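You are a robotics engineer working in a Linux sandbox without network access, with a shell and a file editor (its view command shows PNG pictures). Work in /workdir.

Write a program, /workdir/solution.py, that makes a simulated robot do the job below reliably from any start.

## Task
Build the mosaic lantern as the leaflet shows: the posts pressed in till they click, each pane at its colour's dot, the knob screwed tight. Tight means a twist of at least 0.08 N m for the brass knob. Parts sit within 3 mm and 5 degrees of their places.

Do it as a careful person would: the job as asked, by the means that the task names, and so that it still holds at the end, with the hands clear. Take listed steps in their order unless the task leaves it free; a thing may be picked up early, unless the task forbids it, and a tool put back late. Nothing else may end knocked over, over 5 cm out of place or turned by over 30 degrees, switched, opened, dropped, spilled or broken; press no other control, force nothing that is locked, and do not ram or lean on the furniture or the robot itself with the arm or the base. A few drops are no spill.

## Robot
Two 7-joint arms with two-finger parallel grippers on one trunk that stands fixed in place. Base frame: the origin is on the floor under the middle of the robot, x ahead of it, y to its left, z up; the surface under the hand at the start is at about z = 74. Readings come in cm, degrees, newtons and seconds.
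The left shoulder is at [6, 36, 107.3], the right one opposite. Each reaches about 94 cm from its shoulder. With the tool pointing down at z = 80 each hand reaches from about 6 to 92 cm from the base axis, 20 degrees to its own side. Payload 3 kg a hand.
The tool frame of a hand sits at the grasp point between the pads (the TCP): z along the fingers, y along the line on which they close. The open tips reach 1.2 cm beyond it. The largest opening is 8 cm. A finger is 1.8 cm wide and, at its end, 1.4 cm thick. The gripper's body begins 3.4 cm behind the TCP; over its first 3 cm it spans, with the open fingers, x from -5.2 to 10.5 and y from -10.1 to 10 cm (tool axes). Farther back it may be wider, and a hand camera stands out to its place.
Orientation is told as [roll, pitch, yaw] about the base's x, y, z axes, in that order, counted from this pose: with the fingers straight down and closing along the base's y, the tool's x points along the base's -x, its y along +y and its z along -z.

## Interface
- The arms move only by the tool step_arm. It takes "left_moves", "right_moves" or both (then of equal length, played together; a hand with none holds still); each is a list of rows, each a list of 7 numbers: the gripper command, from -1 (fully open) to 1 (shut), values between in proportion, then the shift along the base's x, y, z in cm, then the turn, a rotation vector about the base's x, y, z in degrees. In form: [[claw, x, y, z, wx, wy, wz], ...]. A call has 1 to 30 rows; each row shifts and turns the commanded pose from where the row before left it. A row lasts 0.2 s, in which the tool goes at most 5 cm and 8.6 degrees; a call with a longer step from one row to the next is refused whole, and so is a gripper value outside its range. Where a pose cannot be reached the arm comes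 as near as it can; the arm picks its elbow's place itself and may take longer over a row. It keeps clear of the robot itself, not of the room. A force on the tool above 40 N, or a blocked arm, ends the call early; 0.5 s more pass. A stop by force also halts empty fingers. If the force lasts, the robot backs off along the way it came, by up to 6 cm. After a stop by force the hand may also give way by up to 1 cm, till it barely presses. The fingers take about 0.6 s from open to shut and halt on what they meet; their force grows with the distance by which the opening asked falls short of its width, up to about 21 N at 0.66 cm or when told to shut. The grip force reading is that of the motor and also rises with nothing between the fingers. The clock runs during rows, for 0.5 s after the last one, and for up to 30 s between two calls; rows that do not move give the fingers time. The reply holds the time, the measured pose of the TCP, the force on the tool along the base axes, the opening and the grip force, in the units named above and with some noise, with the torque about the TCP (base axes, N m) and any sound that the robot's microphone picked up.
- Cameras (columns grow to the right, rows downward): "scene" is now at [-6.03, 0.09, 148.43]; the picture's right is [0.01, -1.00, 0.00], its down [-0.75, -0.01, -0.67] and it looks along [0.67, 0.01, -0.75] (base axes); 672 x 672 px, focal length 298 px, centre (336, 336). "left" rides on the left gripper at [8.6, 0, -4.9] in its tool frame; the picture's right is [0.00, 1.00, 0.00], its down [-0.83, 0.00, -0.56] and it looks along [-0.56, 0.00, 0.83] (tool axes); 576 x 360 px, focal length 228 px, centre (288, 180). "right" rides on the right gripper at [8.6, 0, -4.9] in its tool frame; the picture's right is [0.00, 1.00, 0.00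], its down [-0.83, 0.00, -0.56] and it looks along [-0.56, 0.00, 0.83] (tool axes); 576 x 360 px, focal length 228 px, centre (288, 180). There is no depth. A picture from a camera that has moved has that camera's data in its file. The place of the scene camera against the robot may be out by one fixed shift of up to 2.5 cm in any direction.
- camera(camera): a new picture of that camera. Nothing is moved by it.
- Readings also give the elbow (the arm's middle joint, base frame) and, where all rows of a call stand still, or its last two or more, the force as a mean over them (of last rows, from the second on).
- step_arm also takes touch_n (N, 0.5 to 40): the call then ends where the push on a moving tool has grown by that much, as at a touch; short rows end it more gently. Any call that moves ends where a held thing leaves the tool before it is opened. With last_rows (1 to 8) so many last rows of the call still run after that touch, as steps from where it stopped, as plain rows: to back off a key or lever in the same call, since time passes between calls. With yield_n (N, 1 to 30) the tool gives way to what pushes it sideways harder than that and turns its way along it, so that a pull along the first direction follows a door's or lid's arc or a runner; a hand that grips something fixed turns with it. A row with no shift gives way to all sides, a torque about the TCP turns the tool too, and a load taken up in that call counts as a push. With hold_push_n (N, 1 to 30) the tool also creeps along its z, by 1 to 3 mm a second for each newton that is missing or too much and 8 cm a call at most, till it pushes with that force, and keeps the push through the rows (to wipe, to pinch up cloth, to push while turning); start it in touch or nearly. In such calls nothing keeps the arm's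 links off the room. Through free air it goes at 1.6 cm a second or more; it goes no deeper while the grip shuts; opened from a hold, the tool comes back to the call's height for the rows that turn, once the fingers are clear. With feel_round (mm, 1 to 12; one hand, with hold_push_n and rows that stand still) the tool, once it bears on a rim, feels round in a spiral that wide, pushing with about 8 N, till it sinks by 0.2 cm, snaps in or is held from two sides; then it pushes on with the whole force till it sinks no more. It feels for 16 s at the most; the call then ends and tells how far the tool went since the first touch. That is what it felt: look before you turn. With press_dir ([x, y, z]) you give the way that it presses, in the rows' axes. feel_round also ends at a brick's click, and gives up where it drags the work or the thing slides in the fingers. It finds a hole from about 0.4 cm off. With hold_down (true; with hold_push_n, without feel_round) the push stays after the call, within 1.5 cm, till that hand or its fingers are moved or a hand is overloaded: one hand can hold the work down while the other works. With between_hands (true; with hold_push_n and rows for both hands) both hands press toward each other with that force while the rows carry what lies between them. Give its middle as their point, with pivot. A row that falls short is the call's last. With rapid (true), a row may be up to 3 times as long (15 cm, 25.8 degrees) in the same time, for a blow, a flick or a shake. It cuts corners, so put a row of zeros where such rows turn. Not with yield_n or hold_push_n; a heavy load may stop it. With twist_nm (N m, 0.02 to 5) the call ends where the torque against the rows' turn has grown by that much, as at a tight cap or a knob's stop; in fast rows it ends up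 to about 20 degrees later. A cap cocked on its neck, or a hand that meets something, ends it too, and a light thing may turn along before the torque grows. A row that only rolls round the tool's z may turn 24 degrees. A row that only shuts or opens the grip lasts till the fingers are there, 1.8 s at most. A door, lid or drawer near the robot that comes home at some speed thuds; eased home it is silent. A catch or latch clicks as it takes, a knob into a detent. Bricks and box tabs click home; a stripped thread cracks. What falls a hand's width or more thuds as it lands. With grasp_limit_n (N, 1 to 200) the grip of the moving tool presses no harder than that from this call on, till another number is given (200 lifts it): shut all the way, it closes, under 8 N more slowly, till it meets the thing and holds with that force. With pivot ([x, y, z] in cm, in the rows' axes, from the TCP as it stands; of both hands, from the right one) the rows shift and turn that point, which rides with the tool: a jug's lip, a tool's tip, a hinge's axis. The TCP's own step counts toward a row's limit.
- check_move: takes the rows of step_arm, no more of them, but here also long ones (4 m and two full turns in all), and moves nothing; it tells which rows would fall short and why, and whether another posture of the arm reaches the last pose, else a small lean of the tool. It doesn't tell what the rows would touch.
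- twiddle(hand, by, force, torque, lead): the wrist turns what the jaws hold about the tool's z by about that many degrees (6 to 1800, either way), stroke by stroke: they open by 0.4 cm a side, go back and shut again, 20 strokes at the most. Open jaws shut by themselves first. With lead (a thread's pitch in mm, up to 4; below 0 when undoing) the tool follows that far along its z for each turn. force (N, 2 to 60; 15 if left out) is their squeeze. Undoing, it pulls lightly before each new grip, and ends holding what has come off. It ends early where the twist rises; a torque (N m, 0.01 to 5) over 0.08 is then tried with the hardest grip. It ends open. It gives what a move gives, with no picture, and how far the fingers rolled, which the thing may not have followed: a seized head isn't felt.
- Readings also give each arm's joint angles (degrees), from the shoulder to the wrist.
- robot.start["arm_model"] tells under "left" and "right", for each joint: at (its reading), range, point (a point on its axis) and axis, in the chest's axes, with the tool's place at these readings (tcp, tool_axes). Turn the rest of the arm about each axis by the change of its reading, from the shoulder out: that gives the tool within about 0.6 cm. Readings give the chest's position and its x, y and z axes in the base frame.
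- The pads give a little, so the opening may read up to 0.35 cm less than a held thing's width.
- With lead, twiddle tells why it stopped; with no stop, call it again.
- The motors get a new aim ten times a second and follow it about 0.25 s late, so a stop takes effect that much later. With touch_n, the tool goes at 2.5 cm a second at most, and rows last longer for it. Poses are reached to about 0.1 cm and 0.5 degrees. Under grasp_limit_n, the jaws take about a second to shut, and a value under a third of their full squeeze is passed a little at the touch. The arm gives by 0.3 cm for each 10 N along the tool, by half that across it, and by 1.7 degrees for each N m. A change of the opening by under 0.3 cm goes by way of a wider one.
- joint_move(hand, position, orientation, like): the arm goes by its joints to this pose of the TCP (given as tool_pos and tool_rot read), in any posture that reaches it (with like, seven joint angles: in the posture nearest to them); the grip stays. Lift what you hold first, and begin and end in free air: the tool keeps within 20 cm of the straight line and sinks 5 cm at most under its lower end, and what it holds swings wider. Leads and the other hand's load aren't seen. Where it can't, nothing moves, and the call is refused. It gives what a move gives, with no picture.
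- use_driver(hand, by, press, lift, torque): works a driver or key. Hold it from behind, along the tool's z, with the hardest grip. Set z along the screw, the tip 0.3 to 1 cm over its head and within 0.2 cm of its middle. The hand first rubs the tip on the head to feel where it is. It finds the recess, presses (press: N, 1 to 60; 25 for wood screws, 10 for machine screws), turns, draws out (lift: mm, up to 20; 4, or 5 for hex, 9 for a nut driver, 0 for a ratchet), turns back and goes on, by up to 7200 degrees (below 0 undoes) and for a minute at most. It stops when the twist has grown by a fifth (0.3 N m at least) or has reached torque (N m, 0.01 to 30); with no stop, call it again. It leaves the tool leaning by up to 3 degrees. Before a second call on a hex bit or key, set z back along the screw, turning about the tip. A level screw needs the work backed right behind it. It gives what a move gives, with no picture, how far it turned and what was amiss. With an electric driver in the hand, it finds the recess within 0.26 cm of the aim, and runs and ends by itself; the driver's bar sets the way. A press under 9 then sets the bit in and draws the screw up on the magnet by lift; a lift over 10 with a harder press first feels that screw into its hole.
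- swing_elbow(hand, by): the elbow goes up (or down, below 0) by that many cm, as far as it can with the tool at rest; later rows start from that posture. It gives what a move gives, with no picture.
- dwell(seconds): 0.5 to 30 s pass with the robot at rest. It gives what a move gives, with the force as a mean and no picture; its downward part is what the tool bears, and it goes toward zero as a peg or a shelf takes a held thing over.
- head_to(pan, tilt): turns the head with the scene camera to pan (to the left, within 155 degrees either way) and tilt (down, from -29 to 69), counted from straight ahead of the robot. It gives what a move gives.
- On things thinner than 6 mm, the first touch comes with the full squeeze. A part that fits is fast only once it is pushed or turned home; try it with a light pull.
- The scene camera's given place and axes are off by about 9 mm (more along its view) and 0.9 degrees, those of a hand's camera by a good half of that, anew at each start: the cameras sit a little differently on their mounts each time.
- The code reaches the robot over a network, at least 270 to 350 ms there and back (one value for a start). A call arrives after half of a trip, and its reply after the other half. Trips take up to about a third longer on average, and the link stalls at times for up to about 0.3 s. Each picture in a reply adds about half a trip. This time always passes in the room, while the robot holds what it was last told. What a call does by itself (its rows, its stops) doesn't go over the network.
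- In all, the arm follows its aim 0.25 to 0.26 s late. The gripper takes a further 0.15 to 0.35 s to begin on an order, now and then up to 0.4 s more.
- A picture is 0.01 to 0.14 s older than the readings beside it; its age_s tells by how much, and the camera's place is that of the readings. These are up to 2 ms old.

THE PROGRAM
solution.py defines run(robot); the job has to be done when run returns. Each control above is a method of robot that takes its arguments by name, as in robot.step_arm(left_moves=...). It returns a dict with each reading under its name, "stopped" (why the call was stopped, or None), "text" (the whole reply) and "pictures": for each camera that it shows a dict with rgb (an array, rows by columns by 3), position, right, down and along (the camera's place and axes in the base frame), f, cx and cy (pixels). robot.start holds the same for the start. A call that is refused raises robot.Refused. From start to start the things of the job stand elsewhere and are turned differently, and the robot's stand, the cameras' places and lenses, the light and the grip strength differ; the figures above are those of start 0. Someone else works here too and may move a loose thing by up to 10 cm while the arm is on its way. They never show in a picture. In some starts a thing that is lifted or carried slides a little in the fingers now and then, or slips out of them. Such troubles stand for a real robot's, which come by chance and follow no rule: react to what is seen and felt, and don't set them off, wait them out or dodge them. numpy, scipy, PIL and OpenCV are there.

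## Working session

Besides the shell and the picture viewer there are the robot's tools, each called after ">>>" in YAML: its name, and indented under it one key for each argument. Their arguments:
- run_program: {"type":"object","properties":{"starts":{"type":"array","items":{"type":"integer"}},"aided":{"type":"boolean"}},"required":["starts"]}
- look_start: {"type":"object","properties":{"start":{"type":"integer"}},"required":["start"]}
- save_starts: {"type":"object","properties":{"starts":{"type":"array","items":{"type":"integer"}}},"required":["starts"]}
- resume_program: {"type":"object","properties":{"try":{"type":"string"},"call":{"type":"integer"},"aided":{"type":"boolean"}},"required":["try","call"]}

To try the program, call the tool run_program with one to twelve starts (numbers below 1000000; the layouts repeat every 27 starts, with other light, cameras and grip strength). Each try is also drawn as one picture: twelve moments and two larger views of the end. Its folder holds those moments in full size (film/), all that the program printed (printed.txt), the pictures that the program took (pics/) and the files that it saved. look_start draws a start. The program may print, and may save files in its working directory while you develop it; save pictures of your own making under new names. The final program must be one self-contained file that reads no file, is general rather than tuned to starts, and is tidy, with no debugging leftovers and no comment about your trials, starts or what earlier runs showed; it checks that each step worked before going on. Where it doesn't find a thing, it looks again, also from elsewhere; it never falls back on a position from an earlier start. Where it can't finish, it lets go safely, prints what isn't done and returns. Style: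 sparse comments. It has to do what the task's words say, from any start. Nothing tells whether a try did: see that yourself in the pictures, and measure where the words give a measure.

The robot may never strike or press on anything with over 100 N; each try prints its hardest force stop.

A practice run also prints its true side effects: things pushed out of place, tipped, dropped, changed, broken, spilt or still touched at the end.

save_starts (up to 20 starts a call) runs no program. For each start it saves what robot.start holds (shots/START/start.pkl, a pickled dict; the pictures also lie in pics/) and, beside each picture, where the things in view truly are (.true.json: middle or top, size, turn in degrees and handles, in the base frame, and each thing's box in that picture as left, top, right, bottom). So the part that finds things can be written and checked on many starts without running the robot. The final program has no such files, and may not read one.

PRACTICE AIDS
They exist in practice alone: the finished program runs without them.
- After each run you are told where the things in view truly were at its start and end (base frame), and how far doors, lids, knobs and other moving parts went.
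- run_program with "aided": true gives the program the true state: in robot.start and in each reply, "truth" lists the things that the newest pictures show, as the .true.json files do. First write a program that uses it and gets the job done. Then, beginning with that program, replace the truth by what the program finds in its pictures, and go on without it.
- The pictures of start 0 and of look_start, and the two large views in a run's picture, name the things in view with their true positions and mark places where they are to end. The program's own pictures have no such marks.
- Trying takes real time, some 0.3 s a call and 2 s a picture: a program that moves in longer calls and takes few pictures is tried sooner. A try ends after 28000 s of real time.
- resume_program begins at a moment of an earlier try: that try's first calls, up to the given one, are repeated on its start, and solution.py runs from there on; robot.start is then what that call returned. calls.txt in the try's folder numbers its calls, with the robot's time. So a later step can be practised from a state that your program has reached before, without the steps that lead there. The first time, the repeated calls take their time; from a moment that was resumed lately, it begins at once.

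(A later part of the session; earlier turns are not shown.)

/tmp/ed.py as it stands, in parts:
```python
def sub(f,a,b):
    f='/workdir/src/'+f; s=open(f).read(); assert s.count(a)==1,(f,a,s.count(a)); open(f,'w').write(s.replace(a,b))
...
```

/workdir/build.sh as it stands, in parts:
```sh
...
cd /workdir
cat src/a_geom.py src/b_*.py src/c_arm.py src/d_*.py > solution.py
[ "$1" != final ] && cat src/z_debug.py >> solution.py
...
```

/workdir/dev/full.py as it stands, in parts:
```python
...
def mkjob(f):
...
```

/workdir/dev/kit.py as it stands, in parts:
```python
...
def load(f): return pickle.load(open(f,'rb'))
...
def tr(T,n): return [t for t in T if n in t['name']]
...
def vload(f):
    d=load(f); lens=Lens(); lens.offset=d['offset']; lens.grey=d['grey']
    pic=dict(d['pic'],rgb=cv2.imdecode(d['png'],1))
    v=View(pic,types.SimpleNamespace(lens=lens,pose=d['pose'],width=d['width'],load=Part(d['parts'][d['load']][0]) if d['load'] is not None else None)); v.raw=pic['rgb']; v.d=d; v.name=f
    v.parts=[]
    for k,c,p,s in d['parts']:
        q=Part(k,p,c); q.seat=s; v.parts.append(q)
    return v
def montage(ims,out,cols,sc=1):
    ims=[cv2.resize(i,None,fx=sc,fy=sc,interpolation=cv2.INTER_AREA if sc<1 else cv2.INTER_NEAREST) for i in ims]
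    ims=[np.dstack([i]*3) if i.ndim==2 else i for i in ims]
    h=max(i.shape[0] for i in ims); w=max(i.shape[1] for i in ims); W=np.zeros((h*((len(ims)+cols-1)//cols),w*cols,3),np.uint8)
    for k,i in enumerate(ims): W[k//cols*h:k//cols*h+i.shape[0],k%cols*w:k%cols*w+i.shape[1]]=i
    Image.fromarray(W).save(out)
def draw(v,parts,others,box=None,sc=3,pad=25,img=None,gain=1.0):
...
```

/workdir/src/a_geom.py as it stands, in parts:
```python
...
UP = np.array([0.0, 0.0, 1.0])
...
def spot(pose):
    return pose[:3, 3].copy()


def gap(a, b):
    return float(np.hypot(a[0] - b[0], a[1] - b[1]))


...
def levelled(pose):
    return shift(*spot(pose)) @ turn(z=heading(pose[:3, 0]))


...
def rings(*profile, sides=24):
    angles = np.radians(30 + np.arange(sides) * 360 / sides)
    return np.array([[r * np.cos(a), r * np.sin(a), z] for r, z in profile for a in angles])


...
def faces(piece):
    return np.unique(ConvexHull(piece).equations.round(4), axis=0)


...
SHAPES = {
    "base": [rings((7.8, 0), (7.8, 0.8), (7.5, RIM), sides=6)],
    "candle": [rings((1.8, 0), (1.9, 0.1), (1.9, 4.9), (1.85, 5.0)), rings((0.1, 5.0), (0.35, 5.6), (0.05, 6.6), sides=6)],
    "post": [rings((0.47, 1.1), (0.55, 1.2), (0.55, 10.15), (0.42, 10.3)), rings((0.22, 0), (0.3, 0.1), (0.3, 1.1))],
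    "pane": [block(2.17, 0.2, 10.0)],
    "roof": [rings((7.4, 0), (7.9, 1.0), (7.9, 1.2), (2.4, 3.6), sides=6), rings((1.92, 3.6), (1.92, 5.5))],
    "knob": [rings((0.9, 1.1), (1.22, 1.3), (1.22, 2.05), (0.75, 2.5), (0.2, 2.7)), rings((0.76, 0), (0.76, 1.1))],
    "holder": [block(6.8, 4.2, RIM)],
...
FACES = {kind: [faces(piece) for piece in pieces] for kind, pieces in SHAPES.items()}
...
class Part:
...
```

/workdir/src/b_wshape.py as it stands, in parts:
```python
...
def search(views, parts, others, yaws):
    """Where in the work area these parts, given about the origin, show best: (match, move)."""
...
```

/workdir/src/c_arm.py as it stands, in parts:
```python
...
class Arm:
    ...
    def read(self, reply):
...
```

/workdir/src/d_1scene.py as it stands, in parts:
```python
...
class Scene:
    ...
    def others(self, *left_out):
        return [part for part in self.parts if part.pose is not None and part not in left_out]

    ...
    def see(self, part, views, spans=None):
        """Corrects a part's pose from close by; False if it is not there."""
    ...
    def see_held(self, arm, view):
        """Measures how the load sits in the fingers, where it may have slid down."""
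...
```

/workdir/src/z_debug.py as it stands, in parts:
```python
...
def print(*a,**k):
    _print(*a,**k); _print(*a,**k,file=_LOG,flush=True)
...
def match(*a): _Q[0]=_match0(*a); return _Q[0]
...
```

```bash
cd /workdir; cat > dev/t_knob.py <<'E'
exec(open('/workdir/dev/full.py').read())
old=[rings((0.8, 0.55), (1.22, 1.1), (1.25, 1.9), (0.8, 2.5), (0.05, 2.7)), rings((0.82, 0), (0.8, 0.55))]; new=SHAPES['knob']
def use(s): SHAPES['knob']=s; FACES['knob']=[faces(x) for x in s]
for run in sorted(glob.glob('runs/03[78]_*')+glob.glob('runs/023_*')):
    out=[]
    for shape in (old,new):
        use(shape); row=[]
        try:
            V=[vload(f) for f in sorted(glob.glob(run+'/v00[12]_overview.pkl'))]; first=sorted(glob.glob(run+'/v*_reach_for.pkl'))[0]; job=mkjob(first)
        except Exception as e: continue
        for v in V: v.lens.offset=load(first)['lenses'][v.d['hand']][0]
        t=[t for v in V for t in tr(v.d['truth'] or [],'knob')]
        q,p=search(V,[Part('knob',np.eye(4))],job.others(job.knob),[0]); row.append(f'find {q:.2f} {gap(spot(p),t[0]["centre"]) if t and p is not None else -1:.2f}')
        fs=sorted(glob.glob(run+'/v*_set_on_stud.pkl'))[:1]
        for f in fs:
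            n=int(os.path.basename(f)[1:4]); g=glob.glob(f'{run}/v{n-1:03d}_reach_for.pkl')
            if g:
                v=vload(g[0]); j=mkjob(g[0]); ok=j.see(j.knob,[v]); t=tr(v.d['truth'],'knob')[0]
                row.append(f'see {ok} {match([v],[j.knob],j.others(j.knob)):.2f} {((j.knob.position-t["centre"])@levelled(v.tool)[:3,:3])[:2].round(2)}')
            v=vload(f); j=mkjob(f); arm=types.SimpleNamespace(load=j.knob,pose=v.tool,hold=None); p0=j.knob.position; ok=j.see_held(arm,v); t=tr(v.d['truth'],'knob')[0]
            row.append(f'held {ok} {match([v],[j.knob],j.others(j.knob)):.2f} {((j.knob.position+1.35*UP-t["centre"])@levelled(v.tool)[:3,:3]).round(2)}')
        print(run[5:] if shape is old else ' '*11,*row,sep=' | ',flush=True)
E
timeout 570 python dev/t_knob.py
```

```text
023_start16 | find 0.61 0.05
            | find 0.64 0.03
023_start17 | find 0.72 0.09
            | find 0.74 0.05
023_start18 | find 0.73 0.05
            | find 0.75 0.03
023_start19 | find 0.79 0.08
            | find 0.80 0.03
023_start20 | find 0.81 0.07
            | find 0.82 0.05
023_start21 | find 0.68 0.17
            | find 0.70 0.16
023_start22 | find 0.73 0.06
            | find 0.75 0.04
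023_start23 | find 0.63 0.05
            | find 0.65 0.15
037_start40 | find 0.67 0.03 | see True 0.57 [ 0.02 -0.01] | held True 0.51 [ 0.08 -0.06 -0.01]
            | find 0.70 0.06 | see True 0.61 [ 0.1 -0. ] | held True 0.61 [ 0.2  -0.02 -0.01]
037_start41 | find 0.70 0.08 | see True 0.69 [-0.01 -0.  ] | held True 0.60 [ 0.07 -0.04  0.01]
            | find 0.74 0.07 | see True 0.72 [ 0.07 -0.01] | held True 0.75 [ 0.14 -0.06  0.01]
037_start42 | find 0.71 0.14 | see True 0.63 [ 0.07 -0.06] | held True 0.52 [ 0.08 -0.05 -0.05]
            | find 0.75 0.18 | see True 0.68 [ 0.13 -0.05] | held True 0.68 [ 0.14 -0.08 -0.05]
037_start43 | find 0.73 0.11 | see True 0.67 [-0.05 -0.07] | held True 0.63 [-0.04  0.04  0.02]
            | find 0.75 0.10 | see True 0.71 [ 0.02 -0.07] | held True 0.73 [0.02 0.03 0.02]
037_start44 | find 0.70 0.07 | see True 0.61 [0.04 0.01] | held True 0.56 [0.06 0.05 0.04]
            | find 0.71 0.15 | see True 0.63 [0.12 0.01] | held True 0.71 [0.13 0.05 0.04]
037_start45 | find 0.76 0.10 | see True 0.71 [0.07 0.01] | held True 0.55 [0.16 0.05 0.02]
            | find 0.77 0.07 | see True 0.74 [0.14 0.01] | held True 0.66 [ 0.2  -0.01  0.02]
037_start46 | find 0.64 0.08 | see True 0.54 [0.01 0.  ] | held True 0.53 [ 0.01 -0.11 -0.02]
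            | find 0.66 0.05 | see True 0.57 [0.06 0.01] | held True 0.67 [ 0.12 -0.08 -0.02]
037_start47 | find 0.77 0.14 | see True 0.74 [-0.04 -0.01] | held True 0.69 [ 0.03  0.02 -0.01]
            | find 0.78 0.13 | see True 0.77 [ 0.04 -0.01] | held True 0.76 [ 0.07 -0.03 -0.01]
038_start48 | find 0.77 0.14 | see True 0.71 [ 0.   -0.08] | held True 0.64 [-0.05 -0.09 -0.  ]
            | find 0.79 0.10 | see True 0.74 [ 0.07 -0.08] | held True 0.73 [ 0.02 -0.1  -0.  ]
038_start49 | find 0.74 0.10 | see True 0.61 [-0.02 -0.03] | held True 0.67 [ 0.02  0.01 -0.04]
            | find 0.76 0.13 | see True 0.64 [ 0.06 -0.03] | held True 0.72 [ 0.07 -0.04 -0.04]
038_start50 | find 0.73 0.08 | see True 0.67 [0.   0.02] | held True 0.56 [0.02 0.01 0.05]
            | find 0.75 0.01 | see True 0.68 [0.08 0.03] | held True 0.74 [ 0.1  -0.    0.05]
038_start51 | find 0.63 0.11
            | find 0.65 0.11
038_start52 | find 0.84 0.10 | see True 0.75 [0.06 0.08] | held True 0.65 [0.09 0.05 0.  ]
            | find 0.86 0.10 | see True 0.78 [0.13 0.08] | held True 0.71 [0.15 0.05 0.  ]
038_start53 | find 0.78 0.11 | see True 0.52 [-0.17  0.  ] | held True 0.30 [ 0.39 -0.05  0.09]
            | find 0.80 0.09 | see True 0.45 [-0.14  0.01] | held True 0.36 [-0.18  0.16  0.09]
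038_start54 | find 0.70 0.05 | see True 0.73 [ 0.08 -0.03] | held True 0.62 [ 0.09  0.02 -0.02]
            | find 0.72 0.08 | see True 0.76 [ 0.14 -0.04] | held True 0.71 [ 0.13  0.05 -0.02]
038_start55 | find 0.75 0.05 | see True 0.73 [ 0.01 -0.  ] | held True 0.58 [-0.01 -0.02  0.  ]
            | find 0.78 0.15 | see True 0.76 [0.09 0.  ] | held True 0.61 [0.13 0.02 0.  ]
```

```bash
cd /workdir; cat > dev/t_knob.py <<'E'
exec(open('/workdir/dev/full.py').read())
def use(s): SHAPES['knob']=s; FACES['knob']=[faces(x) for x in s]
data=[]
for run in sorted(glob.glob('runs/03[78]_*')):
    for f in sorted(glob.glob(run+'/v*_set_on_stud.pkl'))[:1]:
        n=int(os.path.basename(f)[1:4]); g=glob.glob(f'{run}/v{n-1:03d}_reach_for.pkl')
        if g and '53' not in run: data.append([(vload(x),mkjob(x)) for x in (g[0],f)])
for name,shape in [('old',[rings((0.8, 0.55), (1.22, 1.1), (1.25, 1.9), (0.8, 2.5), (0.05, 2.7)), rings((0.82, 0), (0.8, 0.55))])]+[((rn,rb,z2,r3),[rings((0.9, 1.1), (rb, 1.3), (rb, z2), (r3, 2.5), (0.2, 2.7)), rings((rn, 0), (rn, 1.1))]) for rn,rb,z2,r3 in ((0.76,1.22,2.05,.75),(0.82,1.22,2.05,.75),(0.88,1.25,2.05,.75),(0.82,1.25,2.05,.85),(0.82,1.25,2.15,.85),(0.82,1.3,2.05,.85),(0.7,1.15,2.05,.7))]:
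    use(shape); R=[]
    for (v,j),(w,k) in data:
        p0=j.knob.pose; j.see(j.knob,[v]); t=tr(v.d['truth'],'knob')[0]
        row=[match([v],[j.knob],j.others(j.knob)),*((j.knob.position-t["centre"])@levelled(v.tool)[:3,:3])[:2]]; j.knob.pose=p0
        arm=types.SimpleNamespace(load=k.knob,pose=w.tool,hold=None); p0=k.knob.pose; k.see_held(arm,w); t=tr(w.d['truth'],'knob')[0]
        row+=[match([w],[k.knob],k.others(k.knob)),*((k.knob.position+1.35*UP-t["centre"])@levelled(w.tool)[:3,:3])]; k.knob.pose=p0; R.append(row)
    print(name,np.mean(R,0),np.std(R,0))
ims=[cv2.resize(draw(w,[k.knob],[],box=(110,110),sc=3),(330,330)) for _,(w,k) in data[:3]]
montage(ims,'/tmp/k.png',3)
E
timeout 570 python dev/t_knob.py
```

```text
old [ 0.668  0.016 -0.012  0.593  0.044 -0.01  -0.001] [0.064 0.039 0.037 0.056 0.055 0.052 0.027]
(0.76, 1.22, 2.05, 0.75) [ 0.699  0.089 -0.011  0.699  0.115 -0.014 -0.001] [0.062 0.038 0.038 0.046 0.052 0.051 0.027]
(0.82, 1.22, 2.05, 0.75) [ 0.661  0.057 -0.011  0.635  0.064 -0.011 -0.001] [0.067 0.039 0.038 0.047 0.048 0.049 0.027]
(0.88, 1.25, 2.05, 0.75) [ 0.52   0.025 -0.012  0.516 -0.001  0.001 -0.001] [0.069 0.055 0.04  0.051 0.047 0.065 0.027]
(0.82, 1.25, 2.05, 0.85) [ 0.565  0.073 -0.016  0.519  0.132 -0.011 -0.001] [0.069 0.039 0.039 0.072 0.084 0.047 0.027]
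(0.82, 1.25, 2.15, 0.85) [ 0.468  0.075 -0.01   0.525  0.111 -0.008 -0.001] [0.064 0.066 0.043 0.053 0.07  0.046 0.027]
(0.82, 1.3, 2.05, 0.85) [ 0.444  0.085  0.059  0.538  0.085 -0.011 -0.001] [0.05  0.04  0.062 0.049 0.045 0.046 0.027]
(0.7, 1.15, 2.05, 0.7) [ 0.815  0.087 -0.01   0.626  0.16  -0.002 -0.001] [0.026 0.062 0.048 0.041 0.042 0.091 0.027]
```

```bash
cd /workdir; sed -i 's/for rn,rb,z2,r3 in (.*)\]:/for rn,rb,z2,r3 in ((0.82,1.2,2.05,.7),(0.83,1.18,2.0,.7),(0.84,1.2,2.0,.65))]:/' dev/t_knob.py; timeout 570 python dev/t_knob.py
```

```text
old [ 0.668  0.016 -0.012  0.593  0.044 -0.01  -0.001] [0.064 0.039 0.037 0.056 0.055 0.052 0.027]
(0.82, 1.2, 2.05, 0.7) [ 0.711  0.049 -0.011  0.673  0.038 -0.013 -0.001] [0.062 0.039 0.037 0.043 0.05  0.048 0.027]
(0.83, 1.18, 2.0, 0.7) [ 0.78   0.008 -0.007  0.672  0.022 -0.01  -0.001] [0.052 0.039 0.033 0.05  0.049 0.052 0.027]
(0.84, 1.2, 2.0, 0.65) [ 0.735  0.013 -0.01   0.679 -0.002 -0.013 -0.001] [0.06  0.039 0.035 0.044 0.05  0.052 0.027]
```

```bash
cd /workdir; cat > /tmp/e.py <<'E'
exec(open('/workdir/dev/ed.py').read())
sub('a_geom.py','''[rings((0.9, 1.1), (1.22, 1.3), (1.22, 2.05), (0.75, 2.5), (0.2, 2.7)), rings((0.76, 0), (0.76, 1.1))]''',
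 '''[rings((0.9, 1.1), (1.18, 1.3), (1.18, 2.0), (0.7, 2.5), (0.2, 2.7)), rings((0.83, 0), (0.83, 1.1))]''')
E
python /tmp/e.py; python dev/res.py runs/038_start53/v086_circle.pkl
```

```text
1875 solution.py
438 908.1 s camera
```

>>> resume_program:
  try: "038_start53"
  call: 438
  aided: true

```text
start 53: the program ran to its end; ended at 1465 s after 142 calls; force stops 0; side effects: none; picture: runs/039_start53/film.png
truly, at the start (base frame, cm): lantern base middle [76.4, -5.5, 74.9], turned -93.0 degrees; pillar candle middle [59.2, -9.9, 77.3], turned -79.0 degrees; lantern roof middle [77.4, -28.7, 77.2], turned -103.0 degrees; yellow mosaic pane middle [82.9, 21.3, 79.4], turned 0.0 degrees; green mosaic pane middle [82.9, 24.9, 79.4], turned 0.0 degrees; purple mosaic pane middle [82.9, 17.7, 79.4], turned 0.0 degrees; yellow mosaic pane middle [82.9, 10.5, 79.4], turned 0.0 degrees; green mosaic pane middle [82.9, 6.9, 79.4], turned 0.0 degrees; purple mosaic pane middle [82.9, 14.1, 79.4], turned 0.0 degrees; brass knob middle [59.5, -26.9, 75.3], turned 142.0 degrees; brass post middle [60.9, 15.2, 79.8], turned -68.0 degrees; brass post middle [62.8, 10.6, 79.8], turned -68.0 degrees; brass post middle [64.6, 5.9, 79.8], turned -68.0 degrees; brass post middle [65.6, 17.1, 79.8], turned -68.0 degrees; brass post middle [67.4, 12.4, 79.8], turned -68.0 degrees; brass post middle [69.3, 7.8, 79.8], turned -68.0 degrees
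truly, at the end (base frame, cm): lantern base middle [61.6, -6.5, 74.9], turned -93.0 degrees; pillar candle middle [61.5, -6.5, 77.9], turned -81.0 degrees; lantern roof middle [61.6, -6.6, 87.4], turned -92.0 degrees; yellow mosaic pane middle [63.9, -11.2, 79.6], turned 27.0 degrees; purple mosaic pane middle [58.7, -10.9, 79.6], turned -32.0 degrees; yellow mosaic pane middle [59.1, -1.9, 79.6], turned 27.0 degrees; green mosaic pane middle [56.4, -6.4, 79.6], turned -93.0 degrees; purple mosaic pane middle [64.3, -2.2, 79.6], turned -32.0 degrees; brass knob middle [61.6, -6.6, 91.2], turned 81.0 degrees; brass post middle [66.6, -9.8, 79.9], turned -72.0 degrees; brass post middle [61.3, -12.5, 79.9], turned -63.0 degrees; brass post middle [61.8, -0.6, 79.9], turned -77.0 degrees; brass post middle [66.9, -3.8, 79.9], turned -93.0 degrees; brass post middle [56.2, -9.3, 79.9], turned -62.0 degrees; brass post middle [56.5, -3.3, 79.9], turned -64.0 degrees; fan rotor middle [64.9, 46.7, 75.0], turned -90.0 degrees
   located 955.2 knob [59.  10.2 75.4] lean 165 in None
   plan knob 19.9 left put down slant 35 at [-0.2  0.3  0.4]
   located 1023.5 knob [55.3 23.4 75.2] lean 90 in None
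   plan knob 4.2 right put down slant 30 at [-0.7  0.   2. ]
   located 1112.6 knob [58.3 18.6 75.3] lean 160 in None
   plan knob 18.6 right put down slant 16 at [-0.5 -0.3  0.6]
   located 1180.0 knob [53.7 10.5 75.2] lean 90 in None
   plan knob 8.2 right put down slant 0 at [-0.4  0.   1.6]
   located 1252.8 knob [55.1 21.3 75.4] lean 0 in None
1464.9 []
```

```bash
cd /workdir; grep -v "look_at\|PIC" runs/039_start53/log.txt | cut -c1-200 | sed -n 1,95p
```

```text
908.1 l __init__<__init__<_init<restore p[47.89, 42.12, 104.09] r[0.1, -0.3, 0.0] F[0.8, 0.3, 0.6] M T[0.01, 0.01, -0.01] w1.74 j4 144.3 j7 -8.0 taken
908.1 r __init__<__init__<_init<restore p[59.7, -4.88, 93.14] r[0.0, 0.0, -42.1] F[-0.1, 0.4, 0.2] M T[0.01, 0.01, -0.01] w7.98 j4 110.2 j7 82.3 taken
909.5 r get_clear<circle<locate p[59.65, -4.97, 97.44] r[0.0, 0.0, -42.0] F[0.2, -0.3, 0.4] M T[-0.03, -0.02, 0.01] w7.98 j4 109.0 j7 80.4 
   fallen 922.5 knob q0.78 n4 [59.  10.1 75.4] in None ERR [0.01 0.11 0.14] tilt 162.1/162
940.9 r travel<use<circle<locate p[47.97, -41.96, 103.88] r[-0.1, 0.0, 0.0] F[-0.1, 0.0, 0.2] M[-0.26, -0.08, -0.47] T[0.02, -0.06, 0.04] w7.98 j4 143.3 j7 -26.3 
   see 955.2 holder True q0.79 [-0.02  0.09  0.  ] lean 0.0 
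   fallen 955.2 knob q0.83 n4 [59.  10.2 75.4] in None ERR [0.02 0.04 0.09] tilt 164.7/162
   located 955.2 knob [59.  10.2 75.4] lean 165 in None
   plan knob 19.9 left put down slant 35 at [-0.2  0.3  0.4]
   plan knob 19.9 left put down slant 35 at [-0.2  0.3  0.4]
963.8 l get_clear<rescue p[61.02, 11.7, 97.47] r[0.1, 0.0, -141.2] F[-0.3, 0.1, -0.3] M T[-0.01, 0.01, 0.01] w8.01 j4 113.3 j7 -107.3 
970.0 l travel<rescue p[53.69, 9.1, 83.84] r[15.5, -31.4, -20.5] F[0.7, 0.9, 0.2] M[0.17, 0.18, -0.75] T[-0.02, 0.02, 0.01] w3.86 j4 131.3 j7 100.3 
974.0 l rescue p[57.33, 9.8, 78.39] r[15.4, -31.4, -20.0] F[0.3, 0.0, -0.1] M[0.02, -0.21, -0.37] T[0.01, 0.0, -0.02] w3.86 j4 122.5 j7 104.2 
977.4 l rescue p[58.78, 9.99, 76.32] r[15.3, -30.9, -19.9] F[0.4, 0.1, 0.6] M[0.01, 0.03, -0.06] T[-0.01, 0.0, -0.05] w3.86 j4 118.7 j7 103.8 
978.8 l jaws<grip<rescue p[58.78, 9.99, 76.31] r[15.3, -30.9, -19.9] F[0.5, -0.1, -0.7] M[0.0, -0.21, 0.08] T[-0.02, -0.05, 0.0] w2.38 j4 118.7 j7 103.9 
980.5 l draw_out<rescue p[58.76, 9.95, 78.86] r[15.3, -30.9, -19.9] F[0.5, -0.1, -0.6] M T[-0.02, -0.02, 0.0] w2.38 j4 120.8 j7 100.3 
982.2 l weigh<draw_out<rescue p[58.77, 9.96, 78.84] r[15.3, -30.9, -19.9] F[-0.2, -0.9, 0.2] M[-0.15, 0.01, -0.36] T[-0.02, -0.01, 0.02] w2.38 j4 120.7 j7 100.4 
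   weigh knob 0.36
984.3 l rescue p[58.74, 10.05, 85.84] r[15.3, -30.9, -19.9] F[0.2, -0.5, -1.2] M T[0.01, -0.01, 0.03] w2.38 j4 125.7 j7 88.7 
991.6 l travel<put_down<rescue p[57.49, 22.85, 79.58] r[0.0, 44.7, 59.7] F[1.1, -0.4, -0.7] M T[0.02, 0.02, 0.0] w2.38 j4 114.1 j7 39.5 
992.6 l travel<put_down<rescue p[57.5, 22.86, 79.61] r[0.0, 44.7, 59.7] F[-0.8, -0.2, -1.3] M[0.25, -0.11, -0.46] T[0.04, -0.04, 0.02] w2.38 j4 114.0 j7 39.5 
995.9 l put_down<rescue p[57.45, 23.14, 76.66] r[-0.3, 45.2, 59.4] F[0.4, 0.3, 0.1] M[0.06, 0.19, -0.68] T[0.01, 0.03, 0.0] w2.38 j4 112.5 j7 37.8 
998.9 l put_down<rescue p[57.52, 23.03, 75.75] r[-0.3, 45.2, 60.0] F[0.4, 0.0, -0.8] M[-0.21, 0.31, -0.89] T[0.0, 0.04, 0.0] w2.38 j4 112.1 j7 37.6 
1000.6 l jaws<let_go<put_down<rescue p[57.52, 23.03, 75.75] r[-0.3, 45.2, 60.0] F[-0.7, -0.5, 0.8] M[0.04, 0.14, -0.22] T[-0.01, 0.01, 0.0] w3.57 j4 112.1 j7 37.6 
1002.2 l withdraw<put_down<rescue p[59.22, 26.14, 79.27] r[-0.3, 45.2, 60.0] F[-0.2, 0.4, -0.6] M T[0.01, 0.0, 0.0] w3.57 j4 109.9 j7 38.4 
1005.2 l travel<withdraw<put_down<rescue p[53.67, 34.06, 103.91] r[0.0, 0.1, 60.6] F[-0.6, 0.9, -1.2] M T[-0.03, 0.01, 0.02] w3.57 j4 134.8 j7 59.4 
1008.0 l travel<withdraw<put_down<rescue p[48.08, 41.97, 104.09] r[0.3, -0.4, -0.2] F[1.3, 0.2, -0.5] M[0.18, 0.43, 0.22] T[-0.03, -0.06, 0.01] w3.57 j4 144.1 j7 -11.0 
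1009.3 l withdraw<put_down<rescue p[48.01, 42.04, 104.01] r[-0.1, 0.1, -0.2] F[0.2, 0.2, 0.0] M T[0.01, 0.0, 0.01] w3.57 j4 143.9 j7 -8.3 
   see 1023.5 holder True q0.79 [0.09 0.07 0.  ] lean 0.0 
   fallen 1023.5 knob q0.79 n4 [55.3 23.4 75.2] in None ERR [ 0.09  0.01 -0.12] tilt 90.0/90
   located 1023.5 knob [55.3 23.4 75.2] lean 90 in None
   plan knob 4.2 right put down slant 30 at [-0.7  0.   2. ]
   plan knob 4.2 right put down slant 30 at [-0.7  0.   2. ]
1035.6 l travel<use<rescue p[48.02, 42.16, 103.95] r[0.2, -0.3, 0.0] F[-0.1, 0.8, 0.0] M[-0.11, 0.24, -0.4] T[0.0, 0.02, -0.04] w7.97 j4 144.2 j7 -12.8 
1040.4 r travel<rescue p[52.6, 19.04, 83.65] r[0.3, -29.7, 59.0] F[0.1, 0.0, -0.6] M[0.2, 0.28, -0.59] T[0.01, 0.01, 0.01] w3.82 j4 99.0 j7 -64.9 
1044.2 r rescue p[54.31, 21.76, 78.1] r[0.1, -30.0, 59.5] F[1.2, -0.1, -0.1] M[-0.19, -0.13, -0.01] T[0.02, 0.03, -0.01] w3.82 j4 87.4 j7 -64.4 
1047.6 r rescue p[54.88, 22.82, 75.87] r[-0.4, -30.2, 59.8] F[0.0, 0.0, 0.7] M[-0.36, -0.07, -0.14] T[-0.01, 0.04, 0.02] w3.82 j4 82.4 j7 -62.9 
1049.0 r jaws<grip<rescue p[54.88, 22.83, 75.88] r[-0.4, -30.2, 59.8] F[0.3, -0.3, 0.1] M[-0.04, -0.05, -0.36] T[0.0, 0.01, 0.0] w2.38 j4 82.4 j7 -62.9 
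1050.6 r draw_out<rescue p[54.89, 22.76, 78.34] r[-0.4, -30.2, 59.8] F[0.6, -0.5, -1.2] M T[0.0, -0.01, 0.0] w2.38 j4 84.8 j7 -61.9 
1052.4 r weigh<draw_out<rescue p[54.89, 22.76, 78.32] r[-0.4, -30.2, 59.8] F[-0.9, -0.1, -0.3] M[-0.06, 0.04, -0.75] T[0.03, -0.01, 0.02] w2.38 j4 84.8 j7 -61.9 
   weigh knob 0.75
1054.6 r rescue p[54.9, 22.81, 85.39] r[-0.4, -30.2, 59.7] F[-0.1, -0.2, -1.1] M T[0.02, -0.01, 0.01] w2.38 j4 89.5 j7 -57.4 
1059.7 r travel<put_down<rescue p[55.24, 22.02, 97.47] r[-0.1, 6.0, 100.5] F[0.0, 0.1, -0.4] M T[-0.03, -0.03, 0.01] w2.38 j4 55.7 j7 -58.2 right hand out of reach, approached as far as the arm can: r
1061.6 r travel<put_down<rescue p[55.29, 22.04, 88.88] r[-0.2, 5.9, 100.4] F[-0.3, 0.0, -0.9] M[0.16, 0.14, -0.82] T[-0.01, 0.02, -0.02] w2.38 j4 60.0 j7 -62.1 
1064.8 r put_down<rescue p[55.34, 21.68, 85.81] r[-0.2, 17.6, 113.1] F[-1.4, 0.3, -0.1] M T[-0.01, -0.01, 0.0] w2.38 j4 51.8 j7 -68.8 right hand out of reach, approached as far as the arm can: row 12 
1065.8 r put_down<rescue p[55.34, 21.68, 85.82] r[-0.2, 17.6, 113.1] F[0.1, 0.4, -1.0] M T[0.01, -0.02, 0.02] w2.38 j4 51.8 j7 -68.8 right hand out of reach, approached as far as the arm can: row 1 (r
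1072.6 r put_down<rescue p[55.34, 21.68, 85.81] r[-0.2, 17.6, 113.1] F[-0.5, -0.1, -0.3] M T[-0.01, 0.0, 0.01] w2.38 j4 51.8 j7 -68.8 
1079.4 r put_down<rescue p[55.34, 21.68, 85.82] r[-0.2, 17.6, 113.1] F[-0.5, 0.1, -0.1] M T[0.0, 0.03, -0.01] w2.38 j4 51.8 j7 -68.8 
1086.2 r put_down<rescue p[55.34, 21.68, 85.82] r[-0.2, 17.6, 113.1] F[-0.2, -0.2, 0.2] M T[-0.03, -0.03, 0.0] w2.38 j4 51.8 j7 -68.8 
1088.4 r put_down<rescue p[55.34, 21.68, 85.81] r[-0.2, 17.6, 113.1] F[-0.4, -0.2, -0.8] M[-0.03, -0.21, -0.8] T[-0.02, 0.0, -0.04] w2.38 j4 51.8 j7 -68.8 
1090.2 r jaws<let_go<put_down<rescue p[55.34, 21.68, 85.82] r[-0.2, 17.6, 113.1] F[-0.4, 0.5, 0.1] M[0.13, -0.14, -0.15] T[0.01, 0.0, 0.0] w3.61 j4 51.8 j7 -68.8 heard: thud
1091.2 r withdraw<put_down<rescue p[55.34, 21.68, 85.81] r[-0.2, 17.6, 113.1] F[0.3, -0.2, -0.1] M T[0.0, 0.01, 0.0] w3.61 j4 51.8 j7 -68.8 right hand out of reach, approached as far as the arm can: r
1092.6 r travel<withdraw<put_down<rescue p[55.3, 21.76, 96.59] r[-0.3, 17.6, 113.1] F[-0.2, 0.5, -0.9] M T[-0.02, 0.01, -0.01] w3.61 j4 45.8 j7 -69.9 right hand out of reach, approached as far as the 
1093.6 r travel<withdraw<put_down<rescue p[55.32, 21.73, 96.65] r[-0.2, 17.6, 113.1] F[-0.1, 0.1, 0.1] M T[-0.03, 0.02, -0.01] w3.61 j4 45.5 j7 -69.9 right hand out of reach, approached as far as the 
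1098.6 r withdraw<put_down<rescue p[48.01, -42.01, 103.99] r[0.1, 0.0, 0.2] F[-0.1, 0.1, 0.5] M T[-0.01, 0.01, -0.01] w3.61 j4 144.0 j7 -10.6 
   see 1112.6 holder True q0.77 [-0.   -0.03  0.  ] lean 0.0 
   fallen 1112.6 knob q0.75 n4 [58.3 18.6 75.3] in None ERR [0.03 0.02 0.03] tilt 159.8/162
   located 1112.6 knob [58.3 18.6 75.3] lean 160 in None
   plan knob 18.6 right put down slant 16 at [-0.5 -0.3  0.6]
   plan knob 18.6 right put down slant 16 at [-0.5 -0.3  0.6]
1124.6 l travel<use<rescue p[47.89, 42.11, 103.86] r[-0.2, -0.1, -0.2] F[0.7, 0.0, 0.5] M[-0.16, -0.07, -0.03] T[-0.01, 0.0, 0.0] w7.97 j4 144.1 j7 -18.9 
1130.4 r travel<rescue p[58.77, 15.78, 84.9] r[-10.0, -12.1, 139.1] F[-0.4, -0.6, 0.3] M[0.26, -0.04, -0.63] T[0.0, -0.02, 0.01] w3.79 j4 87.1 j7 -92.5 
1134.4 r rescue p[58.5, 17.57, 78.67] r[-10.4, -12.4, 139.2] F[0.2, -0.2, -0.3] M[0.03, 0.07, 0.24] T[-0.02, 0.01, -0.01] w3.79 j4 81.8 j7 -92.0 
1137.8 r rescue p[58.39, 18.33, 76.17] r[-10.2, -11.8, 139.1] F[-0.3, -0.1, 0.5] M[0.19, -0.07, 0.13] T[-0.03, -0.03, 0.04] w3.79 j4 78.6 j7 -91.3 
1139.2 r jaws<grip<rescue p[58.39, 18.33, 76.18] r[-10.2, -11.8, 139.1] F[0.3, -0.1, 0.1] M[-0.45, -0.13, 0.02] T[0.02, -0.01, 0.03] w2.39 j4 78.6 j7 -91.3 
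1140.8 r draw_out<rescue p[58.39, 18.28, 78.69] r[-10.2, -11.8, 139.1] F[-0.8, 0.8, -0.9] M T[-0.03, 0.01, -0.02] w2.39 j4 80.3 j7 -91.0 
1142.7 r weigh<draw_out<rescue p[58.39, 18.29, 78.67] r[-10.2, -11.8, 139.1] F[-0.2, 0.0, -0.6] M[-0.11, 0.16, -0.49] T[-0.02, 0.0, 0.0] w2.39 j4 80.3 j7 -91.0 
   weigh knob 0.49
1144.6 r rescue p[58.42, 18.21, 85.6] r[-10.1, -11.8, 139.1] F[0.1, -0.3, -1.2] M T[-0.01, 0.01, 0.02] w2.39 j4 82.9 j7 -90.4 
1150.3 r travel<put_down<rescue p[55.54, 10.97, 80.03] r[0.4, 49.9, 120.7] F[0.6, -0.5, 0.2] M[-0.07, 0.17, -0.98] T[0.04, 0.03, 0.0] w2.39 j4 70.0 j7 -44.3 
1153.7 r put_down<rescue p[55.54, 11.15, 76.76] r[-0.3, 50.1, 119.6] F[1.0, -0.5, -1.2] M[0.25, -0.13, -0.41] T[0.01, 0.01, 0.02] w2.39 j4 66.5 j7 -42.9 
1156.5 r put_down<rescue p[55.53, 11.1, 76.02] r[0.4, 49.8, 120.1] F[-0.1, 1.1, 0.2] M[-0.03, -0.23, -0.53] T[-0.01, 0.01, 0.0] w2.39 j4 65.8 j7 -43.2 
1158.2 r jaws<let_go<put_down<rescue p[55.53, 11.1, 76.02] r[0.4, 49.8, 120.1] F[0.0, -0.3, -0.7] M[-0.21, -0.11, -0.13] T[0.02, 0.0, -0.02] w3.6 j4 65.8 j7 -43.2 
1159.8 r withdraw<put_down<rescue p[53.63, 14.42, 79.26] r[0.4, 49.8, 120.1] F[0.3, 1.4, -0.4] M T[0.0, -0.01, 0.01] w3.6 j4 60.5 j7 -44.9 
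1161.2 r travel<withdraw<put_down<rescue p[53.63, 14.38, 87.62] r[0.4, 49.8, 120.1] F[-1.1, -0.2, 0.9] M T[0.02, -0.02, 0.02] w3.6 j4 65.1 j7 -47.8 right hand out of reach, approached as far as the ar
1162.3 r travel<withdraw<put_down<rescue p[53.62, 14.4, 87.57] r[0.4, 49.8, 120.1] F[0.3, 0.5, -0.2] M T[-0.04, -0.04, -0.01] w3.6 j4 65.0 j7 -47.8 right hand out of reach, approached as far as the ar
1165.6 r withdraw<put_down<rescue p[47.99, -42.0, 104.04] r[0.1, -0.1, -0.1] F[-1.1, -0.4, 0.1] M T[0.02, -0.01, 0.02] w3.6 j4 144.1 j7 -10.1 
   see 1180.0 holder True q0.78 [-0.06 -0.01  0.  ] lean 0.0 
   fallen 1180.0 knob q0.84 n4 [53.7 10.5 75.2] in None ERR [ 0.09  0.04 -0.12] tilt 90.0/70
   located 1180.0 knob [53.7 10.5 75.2] lean 90 in None
   plan knob 8.2 right put down slant 0 at [-0.4  0.   1.6]
   plan knob 8.2 right put down slant 0 at [-0.4  0.   1.6]
1192.7 l travel<use<rescue p[48.13, 42.1, 104.05] r[0.1, -0.3, 0.2] F[-0.2, 0.4, 0.4] M[-0.1, 0.35, 0.03] T[0.0, -0.01, 0.02] w7.97 j4 141.8 j7 19.8 
1197.1 r travel<rescue p[53.68, 10.17, 84.49] r[-0.1, 0.2, 97.7] F[0.6, 0.1, 0.4] M[0.23, 0.3, -0.69] T[-0.02, -0.02, -0.03] w3.79 j4 99.9 j7 -40.4 
1200.9 r rescue p[53.69, 10.41, 78.15] r[-0.1, 0.2, 97.7] F[0.2, -0.7, -0.1] M[0.15, -0.11, -0.61] T[0.0, 0.0, -0.02] w3.79 j4 97.8 j7 -38.7 
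1202.2 r settle<rescue p[53.68, 10.29, 78.19] r[-0.1, 0.2, 97.7] F[0.2, 0.0, 0.1] M T[-0.02, -0.01, -0.03] w3.79 j4 98.0 j7 -38.7 
1205.5 r rescue p[53.76, 10.2, 75.55] r[-0.1, -0.2, 97.7] F[-0.1, 0.3, -0.6] M[-0.3, 0.07, 0.05] T[-0.01, 0.01, -0.01] w3.79 j4 97.0 j7 -38.5 
1207.0 r jaws<grip<rescue p[53.76, 10.2, 75.57] r[-0.1, -0.2, 97.7] F[0.3, 0.1, -0.1] M[0.04, -0.12, 0.07] T[0.0, 0.02, 0.04] w2.37 j4 97.0 j7 -38.5 
1208.6 r draw_out<rescue p[53.68, 10.21, 77.98] r[-0.1, -0.3, 97.7] F[0.4, -0.2, -1.1] M T[0.01, -0.01, 0.0] w2.37 j4 98.3 j7 -39.0 
1210.4 r weigh<draw_out<rescue p[53.7, 10.22, 77.98] r[-0.1, -0.2, 97.7] F[-0.2, 0.4, -1.1] M[-0.11, -0.23, -0.47] T[0.0, -0.02, -0.01] w2.37 j4 98.3 j7 -39.0 
   weigh knob 0.47
1212.4 r rescue p[53.75, 10.34, 85.0] r[-0.1, -0.2, 97.7] F[-0.3, -0.3, -0.1] M T[-0.01, -0.01, 0.01] w2.37 j4 99.9 j7 -40.7 
1219.1 r travel<put_down<rescue p[55.4, 20.83, 79.98] r[-0.1, 50.0, 149.7] F[0.6, 0.5, -0.7] M[0.03, 0.38, -1.11] T[0.0, 0.0, 0.05] w2.37 j4 67.5 j7 -55.5 
1222.3 r put_down<rescue p[55.53, 21.12, 77.16] r[-0.1, 50.0, 149.7] F[0.5, 0.0, 0.0] M[0.26, 0.25, -0.54] T[-0.02, -0.01, -0.01] w2.37 j4 63.4 j7 -55.2 
1225.5 r put_down<rescue p[55.54, 21.02, 76.26] r[-0.1, 50.0, 150.2] F[0.8, -0.8, -0.4] M[0.01, -0.14, -0.33] T[0.03, 0.01, -0.01] w2.37 j4 63.4 j7 -54.9 
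```

```bash
cd /workdir; grep -h "out of reach" runs/039_start53/log.txt | sed 's/F\[.*j4/ j4/' | cut -c1-330; grep -h "out of reach" runs/03[5-8]*/log.txt | grep -o "row [0-9]*: [^;]*" | sed 's/row [0-9]*: //' | sort | uniq -c; grep -l check_move runs/*/calls.txt | head -3; python - <<'E'
import pickle
d=pickle.load(open('/workdir/shots/0/start.pkl','rb'))
for h in d['arm_model']:
    print(h); m=d['arm_model'][h]
    print(m if not isinstance(m,dict) else '\n'.join(f'{k}: {v}' for k,v in m.items()))
E
```

```text
1059.7 r travel<put_down<rescue p[55.24, 22.02, 97.47] r[-0.1, 6.0, 100.5]  j4 55.7 j7 -58.2 right hand out of reach, approached as far as the arm can: row 16 (row 16: the arm would meet the other arm; short by 0.1 cm and 6.0 degrees)
1064.8 r put_down<rescue p[55.34, 21.68, 85.81] r[-0.2, 17.6, 113.1]  j4 51.8 j7 -68.8 right hand out of reach, approached as far as the arm can: row 12 (row 12: the arm would meet the other arm; short by 0.3 cm and 2.0 degrees)
1065.8 r put_down<rescue p[55.34, 21.68, 85.82] r[-0.2, 17.6, 113.1]  j4 51.8 j7 -68.8 right hand out of reach, approached as far as the arm can: row 1 (row 1: the arm would meet the other arm; short by 0.3 cm and 2.0 degrees)
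1091.2 r withdraw<put_down<rescue p[55.34, 21.68, 85.81] r[-0.2, 17.6, 113.1]  j4 51.8 j7 -68.8 right hand out of reach, approached as far as the arm can: row 1 (row 1: the arm would meet the other arm; short by 1.3 cm and 0.0 degrees)
1092.6 r travel<withdraw<put_down<rescue p[55.3, 21.76, 96.59] r[-0.3, 17.6, 113.1]  j4 45.8 j7 -69.9 right hand out of reach, approached as far as the arm can: row 3 (row 3: the arm would meet the other arm; short by 1.0 cm and 0.0 degrees)
1093.6 r travel<withdraw<put_down<rescue p[55.32, 21.73, 96.65] r[-0.2, 17.6, 113.1]  j4 45.5 j7 -69.9 right hand out of reach, approached as far as the arm can: row 1 (row 1: the arm would meet the other arm; short by 0.8 cm and 0.0 degrees)
1161.2 r travel<withdraw<put_down<rescue p[53.63, 14.38, 87.62] r[0.4, 49.8, 120.1]  j4 65.1 j7 -47.8 right hand out of reach, approached as far as the arm can: row 3 (row 3: the arm would meet the other arm; short by 2.6 cm and 0.0 degrees)
1162.3 r travel<withdraw<put_down<rescue p[53.62, 14.4, 87.57] r[0.4, 49.8, 120.1]  j4 65.0 j7 -47.8 right hand out of reach, approached as far as the arm can: row 1 (row 1: the arm would meet the other arm; short by 3.3 cm and 0.0 degrees)
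     36 joint 1 at its end (1 is at the shoulder)
      1 the arm is stretched
      3 the arm would meet the other arm
runs/029_start21/calls.txt
left
at: [5.42, 7.74, 4.65, 117.44, -0.76, 54.84, 10.47]
range: [[-164.0, 164.0], [-99.0, 99.0], [-164.0, 164.0], [6.0, 174.0], [-164.0, 164.0], [-33.0, 179.0], [-209.0, 119.0]]
point: [[6.0, 36.0, 0.0], [6.0, 36.0, 0.0], [10.24, 35.6, 31.31], [18.29, 34.16, 30.2], [53.85, 27.7, 14.83], [53.85, 27.7, 14.83], [62.5, 26.1, 4.13]]
axis: [[0.0, 0.0, -1.0], [0.0945, 0.9955, 0.0], [-0.1342, 0.0127, -0.9909], [0.1742, 0.9847, -0.0109], [-0.8039, 0.1486, 0.5759], [0.1818, 0.9833, -0.0001], [0.0, 0.0001, 1.0]]
slides: [False, False, False, False, False, False, False]
tcp: [62.5, 26.1, -5.87]
tool_axes: [[-1.0, 0.0, 0.0], [0.0, 1.0, -0.0001], [0.0, -0.0001, -1.0]]
right
at: [6.87, -2.73, 4.8, 121.46, 0.26, 61.25, 11.54]
range: [[-164.0, 164.0], [-99.0, 99.0], [-164.0, 164.0], [6.0, 174.0], [-164.0, 164.0], [-33.0, 179.0], [-209.0, 119.0]]
point: [[6.0, -36.0, 0.0], [6.0, -36.0, 0.0], [4.51, -36.18, 31.56], [12.58, -34.51, 31.96], [49.44, -26.95, 20.72], [49.44, -26.95, 20.72], [58.07, -25.19, 10.02]]
axis: [[0.0, 0.0, 1.0], [-0.1196, 0.9928, 0.0], [-0.0473, -0.0057, 0.9989], [-0.2022, 0.9793, -0.004], [0.8591, 0.1754, -0.4809], [-0.2001, 0.9798, 0.0], [0.0001, 0.0, -1.0]]
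slides: [False, False, False, False, False, False, False]
tcp: [58.07, -25.19, 0.02]
tool_axes: [[-1.0, -0.0001, -0.0001], [-0.0001, 1.0, 0.0], [0.0001, 0.0, -1.0]]
```

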